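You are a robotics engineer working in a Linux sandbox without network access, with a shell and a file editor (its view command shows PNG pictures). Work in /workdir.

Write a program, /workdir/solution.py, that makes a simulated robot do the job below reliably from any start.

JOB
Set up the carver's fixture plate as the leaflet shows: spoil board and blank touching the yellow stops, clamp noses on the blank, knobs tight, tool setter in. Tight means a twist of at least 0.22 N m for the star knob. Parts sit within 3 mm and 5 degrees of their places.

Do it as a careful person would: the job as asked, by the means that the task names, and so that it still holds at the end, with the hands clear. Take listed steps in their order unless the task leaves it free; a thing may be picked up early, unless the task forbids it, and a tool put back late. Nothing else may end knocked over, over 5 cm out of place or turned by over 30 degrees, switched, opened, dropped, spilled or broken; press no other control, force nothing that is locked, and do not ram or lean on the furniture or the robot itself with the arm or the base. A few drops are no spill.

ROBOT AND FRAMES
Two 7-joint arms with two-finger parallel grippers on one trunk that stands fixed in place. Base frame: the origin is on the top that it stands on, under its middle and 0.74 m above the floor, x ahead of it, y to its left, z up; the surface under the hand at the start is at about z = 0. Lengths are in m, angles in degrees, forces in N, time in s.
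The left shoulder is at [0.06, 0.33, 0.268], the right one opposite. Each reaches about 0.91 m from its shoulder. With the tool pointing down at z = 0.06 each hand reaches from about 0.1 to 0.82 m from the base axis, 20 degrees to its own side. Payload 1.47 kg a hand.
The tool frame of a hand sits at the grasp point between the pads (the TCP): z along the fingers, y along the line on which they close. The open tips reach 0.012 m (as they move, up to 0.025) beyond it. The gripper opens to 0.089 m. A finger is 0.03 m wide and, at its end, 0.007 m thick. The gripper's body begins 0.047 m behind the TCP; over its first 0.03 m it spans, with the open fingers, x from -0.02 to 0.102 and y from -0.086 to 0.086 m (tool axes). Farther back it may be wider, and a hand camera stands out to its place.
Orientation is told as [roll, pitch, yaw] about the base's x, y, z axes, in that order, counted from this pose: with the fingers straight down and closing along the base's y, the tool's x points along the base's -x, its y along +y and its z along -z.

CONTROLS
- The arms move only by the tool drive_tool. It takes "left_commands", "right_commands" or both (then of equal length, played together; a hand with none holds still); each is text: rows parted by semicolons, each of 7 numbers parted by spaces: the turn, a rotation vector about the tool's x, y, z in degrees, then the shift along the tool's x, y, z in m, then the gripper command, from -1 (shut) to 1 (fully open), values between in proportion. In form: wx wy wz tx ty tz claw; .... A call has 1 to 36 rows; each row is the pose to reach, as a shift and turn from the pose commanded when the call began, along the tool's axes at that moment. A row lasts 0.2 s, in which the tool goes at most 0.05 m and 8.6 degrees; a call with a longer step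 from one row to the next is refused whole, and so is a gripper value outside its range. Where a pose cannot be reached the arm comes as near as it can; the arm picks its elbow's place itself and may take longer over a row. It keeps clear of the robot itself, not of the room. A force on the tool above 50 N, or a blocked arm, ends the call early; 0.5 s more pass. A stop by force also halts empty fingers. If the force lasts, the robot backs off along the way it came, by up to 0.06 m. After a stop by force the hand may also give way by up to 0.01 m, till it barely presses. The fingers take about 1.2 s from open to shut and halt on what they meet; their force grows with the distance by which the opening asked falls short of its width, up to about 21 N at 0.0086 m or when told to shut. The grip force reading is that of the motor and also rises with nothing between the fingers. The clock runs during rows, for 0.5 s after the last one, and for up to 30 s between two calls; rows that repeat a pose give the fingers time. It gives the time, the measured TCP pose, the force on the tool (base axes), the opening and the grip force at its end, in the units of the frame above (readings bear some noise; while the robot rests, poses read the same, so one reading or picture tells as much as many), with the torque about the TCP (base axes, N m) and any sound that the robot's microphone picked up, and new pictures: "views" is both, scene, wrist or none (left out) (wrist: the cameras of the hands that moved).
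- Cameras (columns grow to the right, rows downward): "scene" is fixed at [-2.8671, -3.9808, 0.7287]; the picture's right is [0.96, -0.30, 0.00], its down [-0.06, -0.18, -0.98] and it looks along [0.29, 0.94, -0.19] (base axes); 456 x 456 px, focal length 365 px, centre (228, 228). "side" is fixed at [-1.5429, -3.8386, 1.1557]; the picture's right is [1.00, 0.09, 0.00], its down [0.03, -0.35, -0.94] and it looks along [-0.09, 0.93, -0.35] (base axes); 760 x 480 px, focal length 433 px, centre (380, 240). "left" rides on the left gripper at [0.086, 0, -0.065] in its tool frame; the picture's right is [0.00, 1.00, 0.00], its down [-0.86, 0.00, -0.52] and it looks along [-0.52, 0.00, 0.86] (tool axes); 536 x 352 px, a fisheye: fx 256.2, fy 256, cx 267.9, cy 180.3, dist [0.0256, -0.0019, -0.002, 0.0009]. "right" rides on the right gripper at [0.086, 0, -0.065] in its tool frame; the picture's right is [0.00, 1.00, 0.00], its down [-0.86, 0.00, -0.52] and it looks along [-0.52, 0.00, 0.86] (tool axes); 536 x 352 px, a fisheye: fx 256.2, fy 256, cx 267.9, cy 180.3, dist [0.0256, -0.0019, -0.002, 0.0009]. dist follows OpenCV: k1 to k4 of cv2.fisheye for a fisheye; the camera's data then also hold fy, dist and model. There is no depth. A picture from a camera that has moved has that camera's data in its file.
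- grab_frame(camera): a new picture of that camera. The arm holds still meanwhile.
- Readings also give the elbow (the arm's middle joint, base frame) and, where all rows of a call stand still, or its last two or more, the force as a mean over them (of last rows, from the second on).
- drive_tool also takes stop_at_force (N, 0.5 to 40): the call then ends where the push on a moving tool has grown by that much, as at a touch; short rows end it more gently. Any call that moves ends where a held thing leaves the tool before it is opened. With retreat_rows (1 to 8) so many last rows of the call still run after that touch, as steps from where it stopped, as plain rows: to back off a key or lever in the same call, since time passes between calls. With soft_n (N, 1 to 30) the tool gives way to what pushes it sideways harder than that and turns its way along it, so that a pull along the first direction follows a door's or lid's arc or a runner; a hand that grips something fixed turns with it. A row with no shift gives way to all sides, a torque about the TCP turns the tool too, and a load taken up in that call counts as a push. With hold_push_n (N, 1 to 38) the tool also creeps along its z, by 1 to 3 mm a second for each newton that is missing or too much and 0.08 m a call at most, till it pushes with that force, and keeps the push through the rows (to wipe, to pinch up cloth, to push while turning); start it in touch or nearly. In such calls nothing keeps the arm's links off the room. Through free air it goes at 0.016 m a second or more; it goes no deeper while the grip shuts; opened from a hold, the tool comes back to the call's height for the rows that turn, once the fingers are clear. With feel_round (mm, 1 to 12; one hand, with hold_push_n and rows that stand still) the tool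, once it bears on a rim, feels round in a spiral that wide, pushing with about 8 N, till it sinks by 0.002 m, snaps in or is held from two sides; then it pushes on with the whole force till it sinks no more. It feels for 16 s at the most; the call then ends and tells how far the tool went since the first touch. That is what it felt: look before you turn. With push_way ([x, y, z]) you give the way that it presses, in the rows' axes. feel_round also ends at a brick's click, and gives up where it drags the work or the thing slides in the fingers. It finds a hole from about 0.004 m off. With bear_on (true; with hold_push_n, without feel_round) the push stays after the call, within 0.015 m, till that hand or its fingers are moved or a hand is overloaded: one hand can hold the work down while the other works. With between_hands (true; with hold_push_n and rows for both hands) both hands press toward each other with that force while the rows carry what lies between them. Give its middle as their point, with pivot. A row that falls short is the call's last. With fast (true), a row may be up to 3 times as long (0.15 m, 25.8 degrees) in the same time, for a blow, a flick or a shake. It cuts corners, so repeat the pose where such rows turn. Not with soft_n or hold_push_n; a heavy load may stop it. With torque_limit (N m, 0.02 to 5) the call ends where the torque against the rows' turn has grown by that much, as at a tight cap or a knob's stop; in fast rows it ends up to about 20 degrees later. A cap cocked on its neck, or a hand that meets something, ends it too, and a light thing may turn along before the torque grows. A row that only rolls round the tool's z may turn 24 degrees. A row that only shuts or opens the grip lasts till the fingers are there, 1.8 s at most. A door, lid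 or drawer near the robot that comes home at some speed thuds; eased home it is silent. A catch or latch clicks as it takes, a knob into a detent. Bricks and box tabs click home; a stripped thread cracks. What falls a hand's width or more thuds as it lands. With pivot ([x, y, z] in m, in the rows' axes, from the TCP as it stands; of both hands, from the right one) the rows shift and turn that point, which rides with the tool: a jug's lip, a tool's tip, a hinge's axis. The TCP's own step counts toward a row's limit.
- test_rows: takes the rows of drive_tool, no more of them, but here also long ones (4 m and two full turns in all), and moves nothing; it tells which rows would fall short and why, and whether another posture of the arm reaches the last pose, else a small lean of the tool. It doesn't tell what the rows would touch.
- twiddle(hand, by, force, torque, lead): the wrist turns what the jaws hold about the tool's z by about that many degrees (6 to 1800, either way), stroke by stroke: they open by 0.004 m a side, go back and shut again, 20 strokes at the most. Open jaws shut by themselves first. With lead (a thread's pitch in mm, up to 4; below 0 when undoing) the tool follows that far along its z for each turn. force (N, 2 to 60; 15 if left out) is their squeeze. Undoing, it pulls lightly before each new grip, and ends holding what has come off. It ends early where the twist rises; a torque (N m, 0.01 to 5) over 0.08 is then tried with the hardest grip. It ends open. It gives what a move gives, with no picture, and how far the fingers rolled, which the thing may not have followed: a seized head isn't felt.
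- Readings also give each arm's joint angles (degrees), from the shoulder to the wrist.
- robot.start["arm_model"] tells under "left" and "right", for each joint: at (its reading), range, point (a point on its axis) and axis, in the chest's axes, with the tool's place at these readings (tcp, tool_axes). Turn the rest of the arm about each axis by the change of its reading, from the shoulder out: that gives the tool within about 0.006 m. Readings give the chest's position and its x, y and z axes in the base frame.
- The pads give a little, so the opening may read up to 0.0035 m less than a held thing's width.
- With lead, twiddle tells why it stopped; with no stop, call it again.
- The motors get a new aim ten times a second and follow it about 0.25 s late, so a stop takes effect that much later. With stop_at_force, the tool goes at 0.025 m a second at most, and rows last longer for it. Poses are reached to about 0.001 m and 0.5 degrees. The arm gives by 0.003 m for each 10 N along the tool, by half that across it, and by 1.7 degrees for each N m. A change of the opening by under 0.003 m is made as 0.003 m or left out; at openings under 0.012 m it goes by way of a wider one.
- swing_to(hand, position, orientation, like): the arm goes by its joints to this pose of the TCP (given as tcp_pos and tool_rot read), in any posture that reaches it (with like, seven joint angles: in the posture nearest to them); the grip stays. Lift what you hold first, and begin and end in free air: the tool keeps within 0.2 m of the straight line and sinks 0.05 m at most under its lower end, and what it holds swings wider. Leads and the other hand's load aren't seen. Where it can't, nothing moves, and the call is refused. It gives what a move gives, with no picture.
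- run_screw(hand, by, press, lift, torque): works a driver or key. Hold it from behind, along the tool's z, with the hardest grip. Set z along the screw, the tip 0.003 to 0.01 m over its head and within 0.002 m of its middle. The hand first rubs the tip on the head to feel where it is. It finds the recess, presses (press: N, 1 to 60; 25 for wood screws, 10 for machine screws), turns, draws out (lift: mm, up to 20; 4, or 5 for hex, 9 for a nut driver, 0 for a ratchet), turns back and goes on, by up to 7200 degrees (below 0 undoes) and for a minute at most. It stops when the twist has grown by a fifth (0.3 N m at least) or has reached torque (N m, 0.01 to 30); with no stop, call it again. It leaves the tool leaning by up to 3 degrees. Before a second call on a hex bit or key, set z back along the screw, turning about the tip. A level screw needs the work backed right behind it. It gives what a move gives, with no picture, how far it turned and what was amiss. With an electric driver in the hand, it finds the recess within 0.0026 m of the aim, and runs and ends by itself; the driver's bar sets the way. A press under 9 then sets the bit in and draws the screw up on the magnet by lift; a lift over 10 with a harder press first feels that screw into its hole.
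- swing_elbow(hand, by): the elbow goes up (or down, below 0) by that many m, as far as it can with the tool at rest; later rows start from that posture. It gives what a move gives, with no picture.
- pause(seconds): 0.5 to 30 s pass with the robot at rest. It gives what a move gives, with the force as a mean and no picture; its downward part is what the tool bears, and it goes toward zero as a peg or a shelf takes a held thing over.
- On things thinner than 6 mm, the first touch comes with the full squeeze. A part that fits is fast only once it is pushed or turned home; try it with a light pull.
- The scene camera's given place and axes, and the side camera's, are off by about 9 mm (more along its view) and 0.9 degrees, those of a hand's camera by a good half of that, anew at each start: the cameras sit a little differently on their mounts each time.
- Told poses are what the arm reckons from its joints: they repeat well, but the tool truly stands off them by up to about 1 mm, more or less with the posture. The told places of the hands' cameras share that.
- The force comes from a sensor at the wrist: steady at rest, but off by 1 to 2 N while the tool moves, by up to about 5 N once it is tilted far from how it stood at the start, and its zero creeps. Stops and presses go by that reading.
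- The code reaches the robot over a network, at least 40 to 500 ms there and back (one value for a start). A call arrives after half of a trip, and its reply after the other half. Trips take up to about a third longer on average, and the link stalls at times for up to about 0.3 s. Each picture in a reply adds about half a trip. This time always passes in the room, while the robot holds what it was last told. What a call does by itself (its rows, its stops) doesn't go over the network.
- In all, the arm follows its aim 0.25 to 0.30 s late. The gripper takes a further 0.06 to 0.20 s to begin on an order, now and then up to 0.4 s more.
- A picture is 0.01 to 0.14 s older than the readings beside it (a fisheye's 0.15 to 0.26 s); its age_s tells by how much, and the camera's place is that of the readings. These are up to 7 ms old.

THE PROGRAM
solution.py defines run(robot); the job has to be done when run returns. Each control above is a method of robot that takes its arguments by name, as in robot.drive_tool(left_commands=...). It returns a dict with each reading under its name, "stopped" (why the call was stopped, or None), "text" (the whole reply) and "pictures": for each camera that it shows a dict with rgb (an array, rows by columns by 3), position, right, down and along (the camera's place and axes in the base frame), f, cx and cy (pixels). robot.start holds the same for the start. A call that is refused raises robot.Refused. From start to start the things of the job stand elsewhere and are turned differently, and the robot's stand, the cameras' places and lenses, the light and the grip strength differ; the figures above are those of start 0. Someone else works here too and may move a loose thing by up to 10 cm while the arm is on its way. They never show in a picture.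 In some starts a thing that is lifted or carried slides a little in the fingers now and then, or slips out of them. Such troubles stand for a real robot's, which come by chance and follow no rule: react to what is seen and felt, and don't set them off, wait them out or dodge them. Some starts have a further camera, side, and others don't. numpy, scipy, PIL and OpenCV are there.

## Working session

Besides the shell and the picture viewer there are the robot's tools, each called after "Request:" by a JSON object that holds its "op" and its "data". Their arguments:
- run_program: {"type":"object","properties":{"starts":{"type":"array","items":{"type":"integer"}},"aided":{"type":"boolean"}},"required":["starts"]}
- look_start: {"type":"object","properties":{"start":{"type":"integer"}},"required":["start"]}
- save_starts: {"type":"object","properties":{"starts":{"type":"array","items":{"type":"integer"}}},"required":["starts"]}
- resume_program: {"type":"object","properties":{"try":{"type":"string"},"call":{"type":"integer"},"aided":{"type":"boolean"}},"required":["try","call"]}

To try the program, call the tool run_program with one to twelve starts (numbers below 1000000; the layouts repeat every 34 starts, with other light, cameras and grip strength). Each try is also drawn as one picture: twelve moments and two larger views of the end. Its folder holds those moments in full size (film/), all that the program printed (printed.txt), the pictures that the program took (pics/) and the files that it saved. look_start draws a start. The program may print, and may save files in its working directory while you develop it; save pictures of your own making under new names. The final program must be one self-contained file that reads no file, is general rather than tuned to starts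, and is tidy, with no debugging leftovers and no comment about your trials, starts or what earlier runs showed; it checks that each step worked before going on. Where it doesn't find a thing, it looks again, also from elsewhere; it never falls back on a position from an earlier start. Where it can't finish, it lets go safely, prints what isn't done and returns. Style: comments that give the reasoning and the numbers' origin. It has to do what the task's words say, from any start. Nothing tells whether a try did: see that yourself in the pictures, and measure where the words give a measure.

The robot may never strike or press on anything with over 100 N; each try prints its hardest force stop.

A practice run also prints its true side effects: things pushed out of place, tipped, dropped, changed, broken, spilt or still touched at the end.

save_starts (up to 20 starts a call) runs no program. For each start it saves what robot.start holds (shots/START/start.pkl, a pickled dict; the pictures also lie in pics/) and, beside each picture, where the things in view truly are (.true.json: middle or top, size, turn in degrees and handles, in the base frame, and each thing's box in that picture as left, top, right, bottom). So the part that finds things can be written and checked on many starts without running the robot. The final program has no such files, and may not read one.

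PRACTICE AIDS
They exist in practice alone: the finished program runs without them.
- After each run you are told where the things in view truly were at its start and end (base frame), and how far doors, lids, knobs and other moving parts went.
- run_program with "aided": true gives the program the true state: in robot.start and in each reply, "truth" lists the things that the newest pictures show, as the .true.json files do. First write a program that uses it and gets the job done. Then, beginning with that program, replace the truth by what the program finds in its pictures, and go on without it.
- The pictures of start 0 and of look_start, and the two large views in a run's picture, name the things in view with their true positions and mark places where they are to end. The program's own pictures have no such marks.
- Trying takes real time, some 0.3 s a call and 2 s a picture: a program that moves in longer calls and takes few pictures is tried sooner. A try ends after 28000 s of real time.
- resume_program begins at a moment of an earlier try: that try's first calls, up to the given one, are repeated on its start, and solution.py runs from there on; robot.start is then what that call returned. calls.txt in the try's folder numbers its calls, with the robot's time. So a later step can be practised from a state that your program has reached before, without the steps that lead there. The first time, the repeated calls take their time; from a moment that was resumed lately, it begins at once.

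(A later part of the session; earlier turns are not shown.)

View /workdir/v/e37.png

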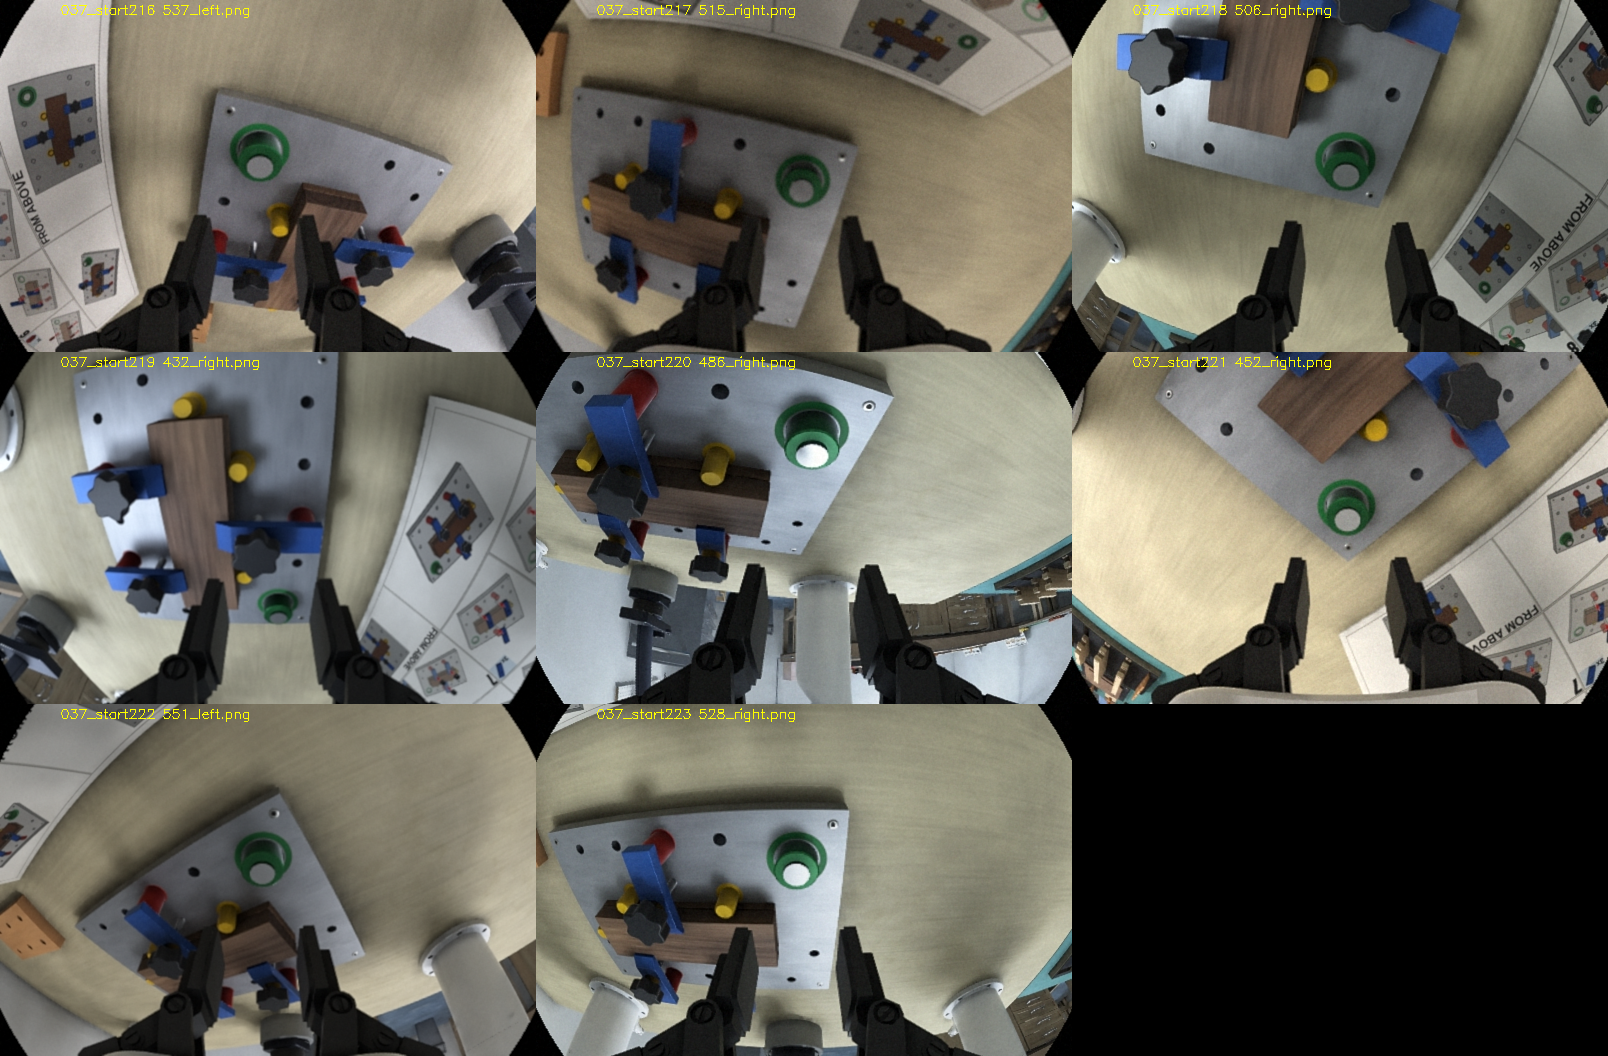

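View /workdir/v/e38.png

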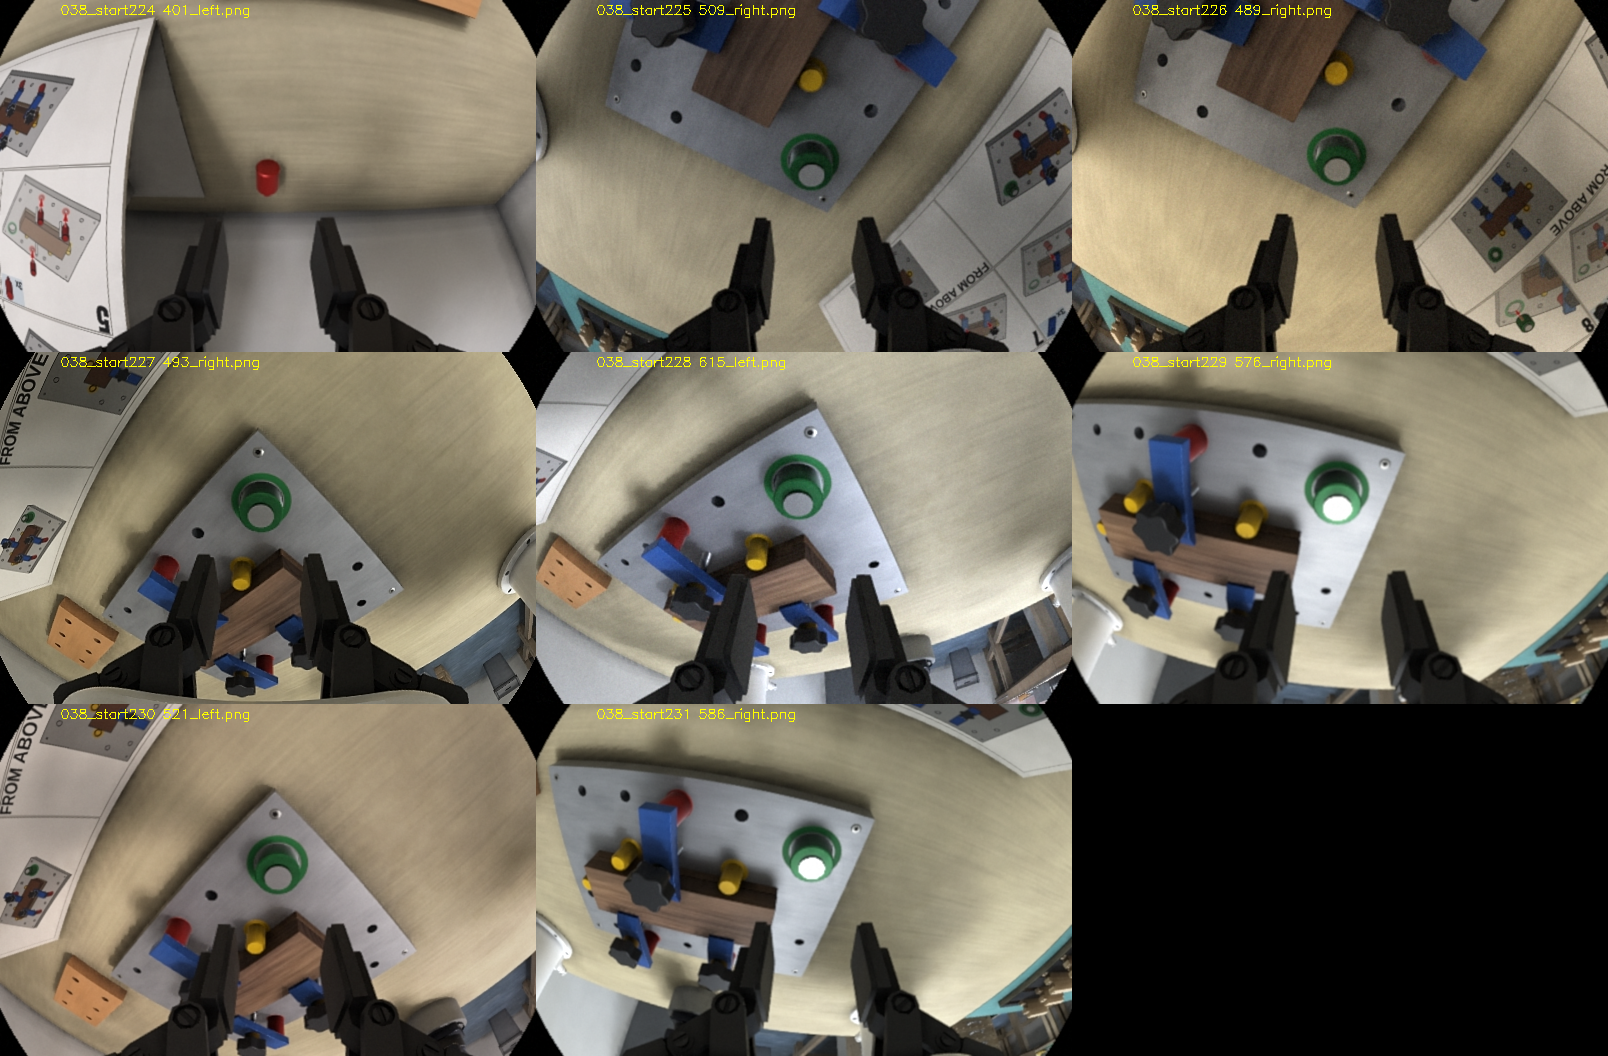

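```bash
cd /workdir && cat src/e_plans.py src/d_bench.py
```

```text
# -------------------------------------------------------------------------------- planning grasps

# The tool's tilt about its closing axis. Past these limits the camera (below zero) or the
# gripper's back comes within 15 mm of the bench; they differ by 90, enough to stand a pin up.
TILTS = (-60, -45, -30, -15, 15, 30, 45, 60)
LEAST_TILT, MOST_TILT = -33, 63
PAD = np.array(list(itertools.product(np.linspace(-PAD_HALF_WIDTH, PAD_HALF_WIDTH, 33), [0],
                                      np.linspace(-0.036, 0, 37))))
# A part that is stood up stays so after a fall this short; one that is laid down may fall twice as far.
MOST_FALL = 0.011

Grasp = collections.namedtuple("Grasp", "tool held width")
Way = collections.namedtuple("Way", "cost arm tool opening posture")


def workable(tool):
    """Whether the fingers close about level and the hand leans no more than it may."""
    tilt = np.degrees(np.arctan2(tool[2, 0], -tool[2, 2]))
    return abs(tool[2, 1]) < 0.43 and LEAST_TILT < tilt < MOST_TILT


def grasps(shape, T, tilts, cramped=False):
    """The ways to pinch a part in a pose, tilted from whichever of its own axes points down the most.

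    cramped: also far from its middle or by its ends, and with the pads' leading edge only just past the point held.
    """
    pinches = [pinch for pinch in shape.pinches if cramped or (abs(pinch[2][0]) < 0.026 and pinch[1] < 0.06)]
    if shape.spin < 180 and abs(T[2, 2]) < 0.99:
        T = T @ turn(Z, np.degrees(np.arctan2(T[2, 1], T[2, 0])))
    spins = range(0, 180, shape.spin) if abs(T[2, 2]) > 0.85 else [0]
    for spin, (axis, width, point, depth), sign, tilt in itertools.product(spins, pinches, (1, -1), tilts):
        frame = T @ turn(Z, spin)
        down = min((side * other for other in (X, Y, Z) if other @ axis == 0 for side in (1, -1)),
                   key=lambda direction: frame[2, :3] @ direction)
        across = np.cross(sign * axis, down)
        hand = pose(np.c_[across, sign * axis, down]) @ turn(Y, tilt)
        if not workable(frame @ hand):
            continue
        # The pads' lowest corner stays 1.5 mm above the floor; the point to hold lies midway across them.
        pad = apply(hand, PAD + tip_reach(width) * Z)
        lowest, room = (pad @ down).max(), apply(frame, point)[2] - shape.lowest(T) - 0.0015
        # Along a lying round part or on its ends, the pads have enough of it when they only just reach the point.
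        pasts = [max(0.006, 0.35 * width)] + [0.002 * axis[2]] * bool(shape.spin < 180 and not down[2])
        leads = [(side * across, past) for side in (1, -1) if side * tilt >= 0 for past in pasts]
        for lead, past in leads if cramped else [(0 * across, 0)]:
            leading = pad[pad @ lead > (pad @ lead).max() - 0.0002]
            level = lowest - np.clip(max(depth, lowest - (leading @ down).max()), 0.0005, max(room, 0.0005))
            section = pad[abs(pad @ down - level) < 0.001]
            spot = section.mean(0)
            spot += lead * max(((section - spot) @ lead).max() - past, 0)
            hand[:3, 3] = point - spot - (level - spot @ down) * down
            inside, body = apply(inv(hand), shape.skin)[:, None], hand_boxes(width)[8:]
            if not ((inside > body[:, 0] - 0.005) & (inside < body[:, 1] + 0.005)).all(2).any():
                yield Grasp(frame @ hand, inv(hand), width)


def ways(arms, tools, widths, relief, slacks, load=NO_LOAD):
    """For each tool pose, the ways in which arms can come down on it with the fingers apart.

    The cost rises as the room beside the fingers, or the slack between them and the part, shrinks.
    """
    roomy = collections.defaultdict(dict)
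    for n, (tool, width) in enumerate(zip(tools, widths)):
        options = []
        for slack in slacks:
            opening = min(round(width + 2 * slack, 4), FULL_OPENING)
            margin = relief.margin(apply(tool, hand_skin(width, opening)))
            if margin:
                options.append((0.0015 / margin + 0.002 / max(slack, 0.001) + 0.012 * angle(tool[:3, 2], -Z), opening))
        if options:
            roomy[min(options)[1]][n] = min(options)[0]
    found = [[] for _ in tools]
    for arm, (opening, costs) in itertools.product(arms, roomy.items()):
        for n, posture, more in zip(costs, *arm.reach([tools[n] for n in costs], opening, load)):
            if np.isfinite(more):
                found[n].append(Way(costs[n] + more, arm, tools[n], opening, posture))
    return found


def releases(grasp, goals):
    """(tool pose, fall) for each goal in which a grasped part can be let go.

    Where a tilted pad's corner reaches lower than the part, the part is let fall that little way.
    """
    tools = np.reshape(goals, (-1, 4, 4)) @ inv(grasp.held)
    falls = np.maximum(0.0015 - carry(tools, hand_corners(grasp.width)[:64])[..., 2].min(1), 0)
    return [(shift(fall * Z) @ tool, fall) for goal, tool, fall in zip(goals, tools, falls)
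            if workable(tool) and fall < MOST_FALL * (2 - abs(goal[2, 2]))]


def plan_delivery(arm, shape, grasp, goals, relief, square=False):
    """The best way to set a grasped part down in one of the goal poses, or None.

    square: the tool's axis has to be the part's, as for turning a knob.
    """
    if square and (angle(grasp.held[:3, 2], -Z) > 4 or norm(grasp.held[:2, 3]) > 0.0025):
        return None
    options = releases(grasp, goals)
    found = ways([arm], [tool for tool, _ in options], [grasp.width] * len(options), relief, [0.004],
                 apply(grasp.held, shape.corners))
    found = [way._replace(cost=way.cost + 100 * fall) for (_, fall), some in zip(options, found) for way in some]
    return min(found, key=lambda way: way.cost, default=None)


def plan_move(bench, part, goals, twist, square=False, anyhow=False):
    """The cheapest (way to pick, grasp) from which the part can go to one of the goals, or None.

    A plumb hand is preferred to a tilted one; anyhow: failing both, a cramped grasp will do.
    twist: the most by which the upper arm may be twisted.
    """
    relief = bench.relief(without=part)
    deliveries = {}
    for tilts, cramped in [((0,), False), (TILTS, False)] + [((0, *TILTS), True)] * anyhow:
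        options = list(grasps(part.shape, part.T, tilts, cramped))
        found = ways(bench.arms, [grasp.tool for grasp in options], [grasp.width for grasp in options],
                     relief, (0.008, 0.005, 0.003))
        picks = [(way.cost + 0.25 * (way.arm is not bench.arm) + 5 * abs(inv(grasp.held)[0, 3]), way, grasp)
                 for grasp, some in zip(options, found) for way in some if abs(way.posture[2]) < twist]
        best = (np.inf, None)
        for cost, way, grasp in sorted(picks, key=lambda pick: pick[0]):
            if cost + 0.8 > best[0]:
                break
            # Grasps that differ only by the part's symmetry are delivered alike.
            key = (way.arm, *grasp.held[:3, 2 * (part.shape.spin < 180):].round(4).flat)
            if key not in deliveries:
                deliveries[key] = plan_delivery(way.arm, part.shape, grasp, goals, relief, square)
            if deliveries[key] is not None and cost + deliveries[key].cost < best[0]:
                best = (cost + deliveries[key].cost, (way, grasp))
        if best[1]:
            return best[1]
    return None


def attitudes(shape, T):
    """The ways to set a part down that bring it nearer to upright, best first, and then the way it lies."""
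    halfway = [ON_END] if shape is CLAMP else [ON_END, inv(ON_END)]
    return [[UPRIGHT]] + [halfway] * bool(T[2, 2] < 0.5) + [[pose(T[:3, :3])]] * bool(T[2, 2] < 0.9)


def bare(bench, relief, points, level=0):
    """How far points lie from everything that stands higher than a level, and from the bench's borders."""
    low = (relief.height <= 2000 * level).astype(np.uint8)
    things = cv2.distanceTransform(low, cv2.DIST_L2, 5)[relief.cells(points)] / 1000
    return np.min([things, bench.room.gap(points), ball_gap(points, bench.uprights), points[..., 0] - 0.03], 0)


def lay_bys(bench, part, turns):
    """Poses for a part on bare spots of the bench; unless upright, it is so turned that a hand can tip it further."""
    shape, relief = part.shape, bench.relief(without=part)
    spots = np.array(list(itertools.product(np.arange(0.14, 0.62, 0.02),
                                            bench.plate[1, 3] + np.arange(-0.5, 0.51, 0.02), [0.03])))
    # The hand needs 0.05 m more room beside tall things than the part does.
    tall = np.minimum(bench.room.gap(spots), ball_gap(spots, bench.uprights))
    room = np.min([bare(bench, relief, spots), tall - 0.05, np.full(len(spots), shape.radius + 0.07)], 0)
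    handy = np.max([ramp(abs(norm(spots[:, :2] - arm.chain.shoulder[:2], axis=1) - 0.42), 0.2, 0.1)
                    for arm in bench.arms], 0)
    # Not where it lies or has lain, since something made those places awkward.
    away = cdist(spots, [apply(T, shape.middle) for T in (part.T, *part.picked)]).min(1)
    scores = np.where((room > 0.04) & (handy > 0) & (away > 0.05), room + 0.05 * handy - 0.04 * away, 0)
    poses = []
    for _ in range(6):
        spot = spots[scores.argmax()]
        scores[norm(spots - spot, axis=1) < 0.12] = 0
        poses += [shape.resting(turn(Z, yaw) @ turned, spot, 0) for turned in turns for yaw in range(0, 360, 30)]
    poses = list(itertools.compress(poses, bare(bench, relief, carry(np.array(poses), shape.skin)).min(1) > 0.018))
    onward = []
    for n, T in ((n, T) for n, T in enumerate(poses) if T[2, 2] < 0.3):
        nearer = [shape.resting(turned, (0, 0), 0) for turned in attitudes(shape, T)[int(T[2, 2] < -0.3)]]
        onward += [(n, grasp) for grasp in grasps(shape, T, (-30, 60), shape is CLAMP) if releases(grasp, nearer)]
    found = ways(bench.arms, [grasp.tool for _, grasp in onward], [grasp.width for _, grasp in onward], relief, [0.008])
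    plain = {n for (n, _), some in zip(onward, found) for way in some if abs(way.posture[2]) < PLAIN_TWIST}
    return [poses[n] for n in sorted(plain)] or poses


def plan_drag(bench, part):
    """For a part with no room for the fingers beside it: (way, move) to drag it into the open by its top."""
    others = bench.relief(without=part)
    body = apply(part.T, part.shape.skin)
    # A standing pin would topple, and the setter has its button on top.
    if part.shape in (*PINS, SETTER) and part.lean < 45:
        return None
    top = body[body[:, 2] > body[:, 2].max() - 0.001].mean(0)
    tools = [tool_pose(top + tip_reach(0) * Z, yaw) for yaw in range(0, 360, 15)]
    options = sorted(itertools.chain(*ways(bench.arms, tools, [0] * len(tools), others, [0])), key=lambda way: way.cost)
    # A round part on its side is dragged lengthwise if it can be, as it may roll away sideways.
    lengthwise = unit(max(part.T[:3, 2] * (1, 1, 0), part.T[:3, 0] * (0.9, 0.9, 0), key=norm))
    drags = itertools.product((0.03, 0.06, 0.09, 0.12, 0.015), range(0, 360, 45))
    for distance, heading in sorted(drags, key=lambda drag: part.lean > 45 and drag[1] % 180 > 0):
        move = distance * apply(turn(Z, heading), lengthwise)
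        path = [shift(share * move) for share in np.linspace(0, 1, 7)]
        # It may graze what it lies beside, but must come no closer to anything.
        gaps = bare(bench, others, carry(np.array(path), body), body[:, 2].min() + 0.002).min(1)
        if gaps[1:].min() < min(gaps[0], 0.005) or gaps[-1] < 0.002:
            continue
        after = list(grasps(part.shape, path[-1] @ part.T, (0, *TILTS)))
        if any(ways(bench.arms, [grasp.tool for grasp in after], [grasp.width for grasp in after], others, [0.008])):
            for way in options[:6]:
                if all(ways([way.arm], [T @ way.tool for T in path], [0] * len(path), others, [0])):
                    return way, move
    return None
# ---------------------------------------------------------------------------- knowing the bench

# Beyond this range a pixel is wider than 1.8 mm, too coarse for a stop's outline.
SIGHT = 0.46
# One pose suits a view clearly better than another if its misfit is lower by this much.
CLEARLY = 0.12
# How far a fitted part may seem off its place (see RESTING), and how far the job lets it be.
SEATED = np.array([0.0002, 0.0002, 0.0001, 0.002, 0.002, 0.003])
MOST_OFF, MOST_TURNED = 0.003, 5
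# Once fitted, the two boards have one outline. Pins and setter then stand on rings of their own
# colour, so they are told by their bright top faces, inside the chamfers.
STACKED = {BLANK: BLANK.looking([slab(0.18, 0.056, STACK) - SPOIL.height * Z])}
TOPS = {shape: shape.looking([lathe((radius, shape.height))])
        for shape, radius in ((STOP, 0.0068), (POST, 0.0098), (SETTER, 0.009))}
BALL = lathe(*((np.cos(a), np.sin(a)) for a in np.radians([-75, -45, -15, 15, 45, 75]))) * 1.1


class Bench:
    """What is known of the things on the bench, and the looking that keeps it up to date."""

    def __init__(self, robot):
        self.room = Room()
        self.arms = left, right = [Arm(robot, side, self.room) for side in ("left", "right")]
        left.other, right.other = right, left
        self.uprights = np.vstack([MAST, left.chain.column, right.chain.column])
        self.screens = [BALL * ball[3] + ball[:3] for ball in MAST]
        self.screens += [body + arm.chain.shoulder * (1, 1, 0) for body in COLUMN_BODIES for arm in self.arms]
        self.arm = left
        self.plate = None
        self.parts = []
        self.overviews = []

    def loose(self, shape):
        return [part for part in self.parts if part.shape is shape and part.place is None and part.held is None]

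    def movable(self):
        return [part for shape in SHAPES if shape is not BLOCK for part in self.loose(shape)]

    def lying_on(self, part):
        """The loose parts that rest on a part or hang over it."""
        outline = np.vstack(part.bodies)
        return [other for other in self.movable() if other.middle[2] > part.middle[2] + 0.002
                and beyond(outline, apply(other.T, other.shape.skin)).min() < 0.001]

    def missing(self, shape):
        return shape.count - sum(part.shape is shape for part in self.parts)

    def set_plate(self, plate):
        self.plate = plate
        for part in self.parts:
            if part.place is not None:
                part.T = plate @ part.place

    def on_plate(self, point):
        return (abs(apply(inv(self.plate), point)[:2]) < PLATE_BODY[:, :2].max(0)).all()

    def relief(self, without=None):
        bodies = [apply(self.plate, body) for body in (PLATE_BODY, *STUD_BODIES)]
        return Relief(bodies + [body for part in self.parts if part is not without for body in part.bodies])

    def send(self, arm, q, opening=None):
        """Bring an arm to a posture; only one arm is ever out over the bench."""
        arm.other.retire()
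        self.arm = arm
        if arm.plate is not None:
            self.set_plate(arm.plate)
        if opening is not None and opening < arm.aim:
< truncated lines 268-269 >
...     arm.travel(q)
        if opening is not None and opening > arm.aim:
            arm.set_opening(opening)

    def look(self):
        """A picture from where the working hand is, with all that hides the bench marked."""
        view = self.arm.picture()
        view.clear &= ~view.cover(self.screens)
        if self.room.leaflet is not None and self.arm.plate is not None:
            self.paint(view)
        return view

    def look_at(self, point, distance, unlike=()):
        """Aim a camera at a point, from another side than those of the views in unlike.

        Where none can be aimed, the view is the one from where the hand happens to be.
        """
        tools, costs = [], []
        for yaw, pitch, further in itertools.product(range(0, 360, 30), (0, 20, -20), (0, 0.05, 0.12)):
            tool = tool_pose((0, 0, 0), yaw, pitch)
            camera = tool @ CAMERA_MOUNT
            tool[:3, 3] = point - camera[:3, 3] - (distance + further) * camera[:3, 2]
            ray = point - np.outer(np.linspace(0.05, distance, 8), camera[:3, 2])
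            tools.append(tool)
            costs.append(15 * further + 0.5 * (pitch < 0)
                         + 2 * (min(self.room.gap(ray).min(), ball_gap(ray, self.uprights).min()) < 0.02)
                         + sum(3 * ramp(angle(camera[:2, 2], view.T[:2, 2]), 100, 20) for view in unlike))
        options = []
        for arm in self.arms:
            postures, reach = arm.reach(tools, arm.opening, arm.load)
            options += [(cost + 0.6 * (arm is not self.arm), arm, q) for cost, q in zip(reach + costs, postures)]
        for _, arm, q in sorted((option for option in options if np.isfinite(option[0])),
                                key=lambda option: option[0])[:3]:
            try:
                self.send(arm, q)
                break
            except Trouble as trouble:
                print(f"Looking from elsewhere: {trouble}.")
        return self.look()

    def measure_room(self):
        """Walls stand where the bench's colour ends; the leaflet stands behind the plate."""
        origin = np.array([0.3, 0, 0]) if self.plate is None else self.plate[:3, 3] * (1, 1, 0)
        left = bench_edge(self.overviews, origin, Y, np.linspace(-0.15, 0.3, 40))
        front = bench_edge(self.overviews, origin, X, np.r_[np.linspace(-0.5, -0.3, 20), np.linspace(0.3, 0.5, 20)])
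        if left is not None:
            self.room.left = origin[1] + left - 0.005
        if front is not None:
            self.room.front = origin[0] + front - 0.005
        if self.plate is not None:
            self.room.leaflet = find_leaflet(self.overviews, self.plate)

    def get_bearings(self):
        """Find the walls, the plate and the leaflet, and calibrate both hand cameras on the plate."""
        self.overviews = [arm.view() for arm in self.arms]
        self.measure_room()
        self.plate = find_plate(self.overviews)
        for y in (0.1, -0.1, 0.3, -0.3, 0.0):
            if self.plate is None:
                self.overviews.append(self.look_at(np.array([0.3, y, 0]), 0.45, unlike=self.overviews[-1:]))
                self.plate = find_plate(self.overviews[-1:])
        if self.plate is None:
            raise Trouble("the fixture plate is nowhere to be seen")
        self.measure_room()
        for arm in self.arms[::-1]:
            self.calibrate_camera(arm)
        self.measure_room()
        self.overviews = []

    def calibrate_camera(self, arm):
        """Only the last joint turns between the views, so the arm's own error stays the same."""
        for height in (0.14, 0.17, 0.2):
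            tools = [tool_pose(apply(self.plate, [-0.01, 0, height]), yaw) for yaw in range(0, 360, 45)]
            postures, costs = arm.reach(tools, FULL_OPENING)
            views = []
            for roll in np.radians([-135, -45, 45, 135]) if np.isfinite(costs.min()) else ():
                self.send(arm, np.r_[postures[costs.argmin(), :6], roll])
                views.append(self.look())
            mount, plate, error = calibrate(views, self.plate)
            if error < 0.6:
                for view in self.overviews + views:
                    if view.side == arm.side:
                        view.set_mount(mount)
                arm.mount, arm.plate = mount, plate
                self.set_plate(plate)
                self.overviews += views
                return
        raise Trouble(f"the {arm.side} camera cannot make out the plate's rings")

    def annotate(self, view):
        """Mark the leaflet, what lies off the bench, and the plate with its painted rings."""
        view.clear &= ~view.cover([apply(self.room.leaflet, LEAFLET_BODY)], 2)
        pixels, y = np.dstack(np.indices(view.clear.shape)[::-1]), self.plate[1, 3]
        # The plate stands in the middle of the bench's width, and the robot at its near edge.
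        on, over = ((spots[..., 0] > -0.07) & (spots[..., 0] < self.room.front)
                    & (abs(spots[..., 1] - y) < self.room.left - y)
                    for spots in (view.ground(pixels, 0), view.ground(pixels, 0.03)))
        # A part at a wall shows against its foot, where the shade is as dark and grey as a knob.
        view.clear &= on | over
        view.painted[KNOB] = ~on
        self.paint(view)

    def paint(self, view):
        view.on_bench &= ~view.cover([apply(self.plate, PLATE_BODY)], 3)
        for shape in (STOP, POST, SETTER):
            rings = [apply(self.plate, lathe((radius + 0.001, 0)) + (*xy, 0))
                     for xy, radius, colour in RINGS if colour is shape]
            view.painted[shape] = view.cover(rings, 2)
        view.painted[SETTER] &= ~view.cover([apply(self.plate, lathe((0.015, 0)) + (*POCKET, 0))])

    def levels(self, view, uv, shape):
        """The heights of the flat tops on which a part seen at a pixel may rest; it may also lie in its hole."""
        tops = [apply(self.plate, PLATE_BODY)]
        tops += [np.vstack(part.bodies) for part in self.parts if part.place is not None
                 or (part.shape in WOODS and shape not in WOODS and part.held is None)]
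        spot = apply(inv(self.plate), view.ground(uv, PLATE_TOP + 0.018))[:2]
        levels = [PLATE_TOP - SUNK[shape]
                  for xy, radius, colour in RINGS if colour is shape and norm(spot - xy) < radius]
        for corners in sorted(tops, key=lambda corners: -corners[:, 2].max()):
            level = corners[:, 2].max()
            outside = beyond(corners, view.ground(uv, level + 0.01))
            if outside < min(shape.radius / 2, 0.02):
                levels.append(level)
            if outside < -0.008:
                return levels
        return levels + [0]

    def sightings(self, view, colour, settled):
        """The parts of one colour that a view shows, apart from the settled ones."""
        left_over = (view.mask(colour[0]) > 0.5) & view.usable(colour[0])
        left_over &= ~view.cover([body for part in settled for body in part.bodies], 4)
        left_over = cv2.morphologyEx(left_over.astype(np.uint8), cv2.MORPH_OPEN, disc(1)) > 0
        found, patches = [], blobs(left_over, 25)
        while patches and len(found) < 4:
            patch, middle = patches.pop(0)
            distance = norm(view.ground(middle, 0.015) - view.eye)
            # Seen end on, the slimmest part still fills a sixth of its bounding circle.
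            filled = patch.sum() / (np.pi * (view.focal[0] * colour[0].radius / distance) ** 2)
            if distance > SIGHT or not 0.07 < filled < 2.5:
                continue
            # Wood is told by its tint against the bench, unless the hand has just put it there.
            known = [part.shape for part in self.parts if part.shape in colour and part.picked and part not in settled
                     and beyond(np.vstack(part.bodies), view.ground(middle, part.middle[2])) < 0]
            shape = colour[0] if colour is not WOODS else known[0] if known else view.wood_kind(patch)
            guesses = guess_poses(view, shape, patch, self.levels(view, middle, shape))
            part = Part(shape, guesses, [view]) if guesses else None
            # The plate's holes and the shade under the clamps can pass for parts, but only roughly.
            if part and part.shown_in(view) and part.misfit < (0.4 if self.on_plate(part.middle) else 0.7):
                found.append(part)
                patches += blobs(patch & ~view.cover(part.bodies, 4), 25)
        return found

    def digest(self, view, focus=None):
        """Bring the list of parts up to date with a view; focus is measured afresh in any case."""
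        self.annotate(view)
        for colour in COLOURS:
            settled, open_to_change, gone = [], [], []
            for part in (part for part in self.parts if part.shape in colour):
                seen, coloured = view.agreement(part.shape, part.T)
                distance = norm(part.middle - view.eye)
                better = distance < 0.85 * part.range or len(part.views) < 2 or coloured < 0.6
                if part.place is not None or part.held is not None:
                    settled.append(part)
                elif seen > 0.6 and coloured < 0.25 and distance < SIGHT:
                    gone.append(part)
                else:
                    (open_to_change if part is focus or (seen > 0.7 and better) else settled).append(part)
            for new in self.sightings(view, colour, settled):
                # It is a known part if it lies where that one does, or else if that one has vanished.
                same = ([part for part in open_to_change if beyond(np.vstack(part.bodies), new.middle) < 0.012]
                        or [part for part in gone if part.shape is new.shape])
                if same:
                    old = min(same, key=lambda part: norm(part.middle - new.middle))
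                    old.take_in(new)
                    (gone if old in gone else open_to_change).remove(old)
                else:
                    self.parts.append(new)
            self.parts = [part for part in self.parts if part not in gone]
            for shape in colour:
                while self.missing(shape) < 0:
                    self.parts.remove(max(self.loose(shape), key=lambda part: part.misfit + part.range))

    def showing(self, part, T, view):
        """A view with all marked that may hide a part in a pose.

        A body cannot hide the part if a plane has it on one side, and part and camera on the other.
        """
        own = np.vstack([apply(T, part.shape.corners), view.eye])
        if part.place is not None:
            own = own[own[:, 2] > self.plate[2, 3] - 0.001]
        others = [body for other in self.parts if other is not part for body in other.bodies]
        others += [apply(self.plate, body) for body in (PLATE_BODY, *STUD_BODIES)]
        hiding = [body for body in others
                  if not ((body.min(0) > own.max(0) - 0.001) | (body.max(0) < own.min(0) + 0.001)).any()]
        view = copy.copy(view)
        view.clear = view.clear & ~view.cover(hiding, 2)
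        return view

    def measure(self, part, view):
        """A fitted part's place and its pose as one view has them, and the misfit; None if too little shows."""
        place = plate_seen_from(view, self.plate, part.middle) @ inv(self.plate) @ part.T
        shape, view = {**STACKED, **TOPS}.get(part.shape, part.shape), self.showing(part, place, view)
        view.painted = {}
        seen, coloured = view.agreement(shape, place)
        if seen < 0.5 or norm(part.middle - view.eye) > 0.3:
            return None
        if part.shape in TOPS:
            return place, *fit(shape, place, [view], SEATED * (15, 15, 1, 1, 1, 1), searches=(6, 4, 3, 2), colour=ANY)
        T, misfit = fit(shape, place, [view], searches=(10, 6, 3, 3))
        return place, T, misfit if coloured > 0.3 else 1

    def astray(self, part, view):
        """Whether a view shows a fitted part off its place (None if it shows too little), and its pose there."""
        measured = self.measure(part, view)
        if measured is None:
            return None, part.T
        place, T, misfit = measured
        turned = np.degrees(norm(rotation_between(T, place)))
        dev("   check", part.shape.name, f"misfit {misfit:.2f} off {norm((T - place)[:2, 3]) * 1000:.1f} turned {turned:.1f}")
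        return bool(misfit > 0.6 or norm((T - place)[:2, 3]) > MOST_OFF or turned > MOST_TURNED), T

    def against_stops(self, board, stops):
        """The widest gap between a board and a stop, and the most that a stop leans; zeros if no view shows it.

        A stop's top that stands further off its hole than the play allows tells the lean, to about a degree.
        """
        views = []
        for _ in range(4):
            views.append(self.look_at(board.middle, 0.2, unlike=views) if views else self.look())
            measured = [self.measure(part, views[-1]) for part in (board, *stops)]
            if all(result is not None and result[2] < 0.45 for result in measured):
                board.T, gaps, leans = measured[0][1], [], []
                for hole, top, _ in measured[1:]:
                    off = (top - hole)[:2, 3]
                    foot = hole[:2, 3] + unit(off) * min(norm(off), PLAY)
                    gaps.append(beyond(np.vstack(board.bodies), foot) - STOP.corners[:, 0].max())
                    leans.append(np.degrees((norm(off) - PLAY) / (STOP.height - SPIGOT)))
                dev("   stops", np.array(gaps) * 1000, np.array(leans))
                return max(gaps), max(leans)
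        return 0, 0

    def inspect(self, part):
        """Look at a part from close by and from other sides, until its pose is beyond doubt."""
        taken = part.views[-1:]
        for _ in range(3):
            taken.append(self.look_at(part.middle, 0.2, unlike=taken))
            self.digest(taken[-1], part)
            if part not in self.parts or part.certain:
                return

    def survey(self, wanted=SHAPES, first=()):
        """Look over the bench from afar, then closer from other sides, then along its rim, until all is found."""
        inner = [(0.5, 0.33), (0.17, 0.33), (0.12, 0), (0.52, 0), (0.5, -0.33), (0.17, -0.33)]
        rim = [(0.66, 0.3), (0.55, 0.52), (0.15, 0.52), (0, 0.15),
               (0, -0.15), (0.15, -0.52), (0.55, -0.52), (0.66, -0.3)]
        taken = collections.defaultdict(list)
        for spots, distance in ((inner, 0.33), (inner, 0.26), (rim, 0.28), (inner, 0.3)):
            spots = [(x, y + self.plate[1, 3]) for x, y in spots[::1 if self.arm.side == "left" else -1]]
            for spot in [tuple(point[:2]) for point in first] + spots:
                if not any(self.missing(shape) for shape in wanted):
                    return
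                views = taken[tuple(np.round(spot, 1))]
                views.append(self.look_at(np.array([*spot, 0]), distance, unlike=views))
                self.digest(views[-1])
```

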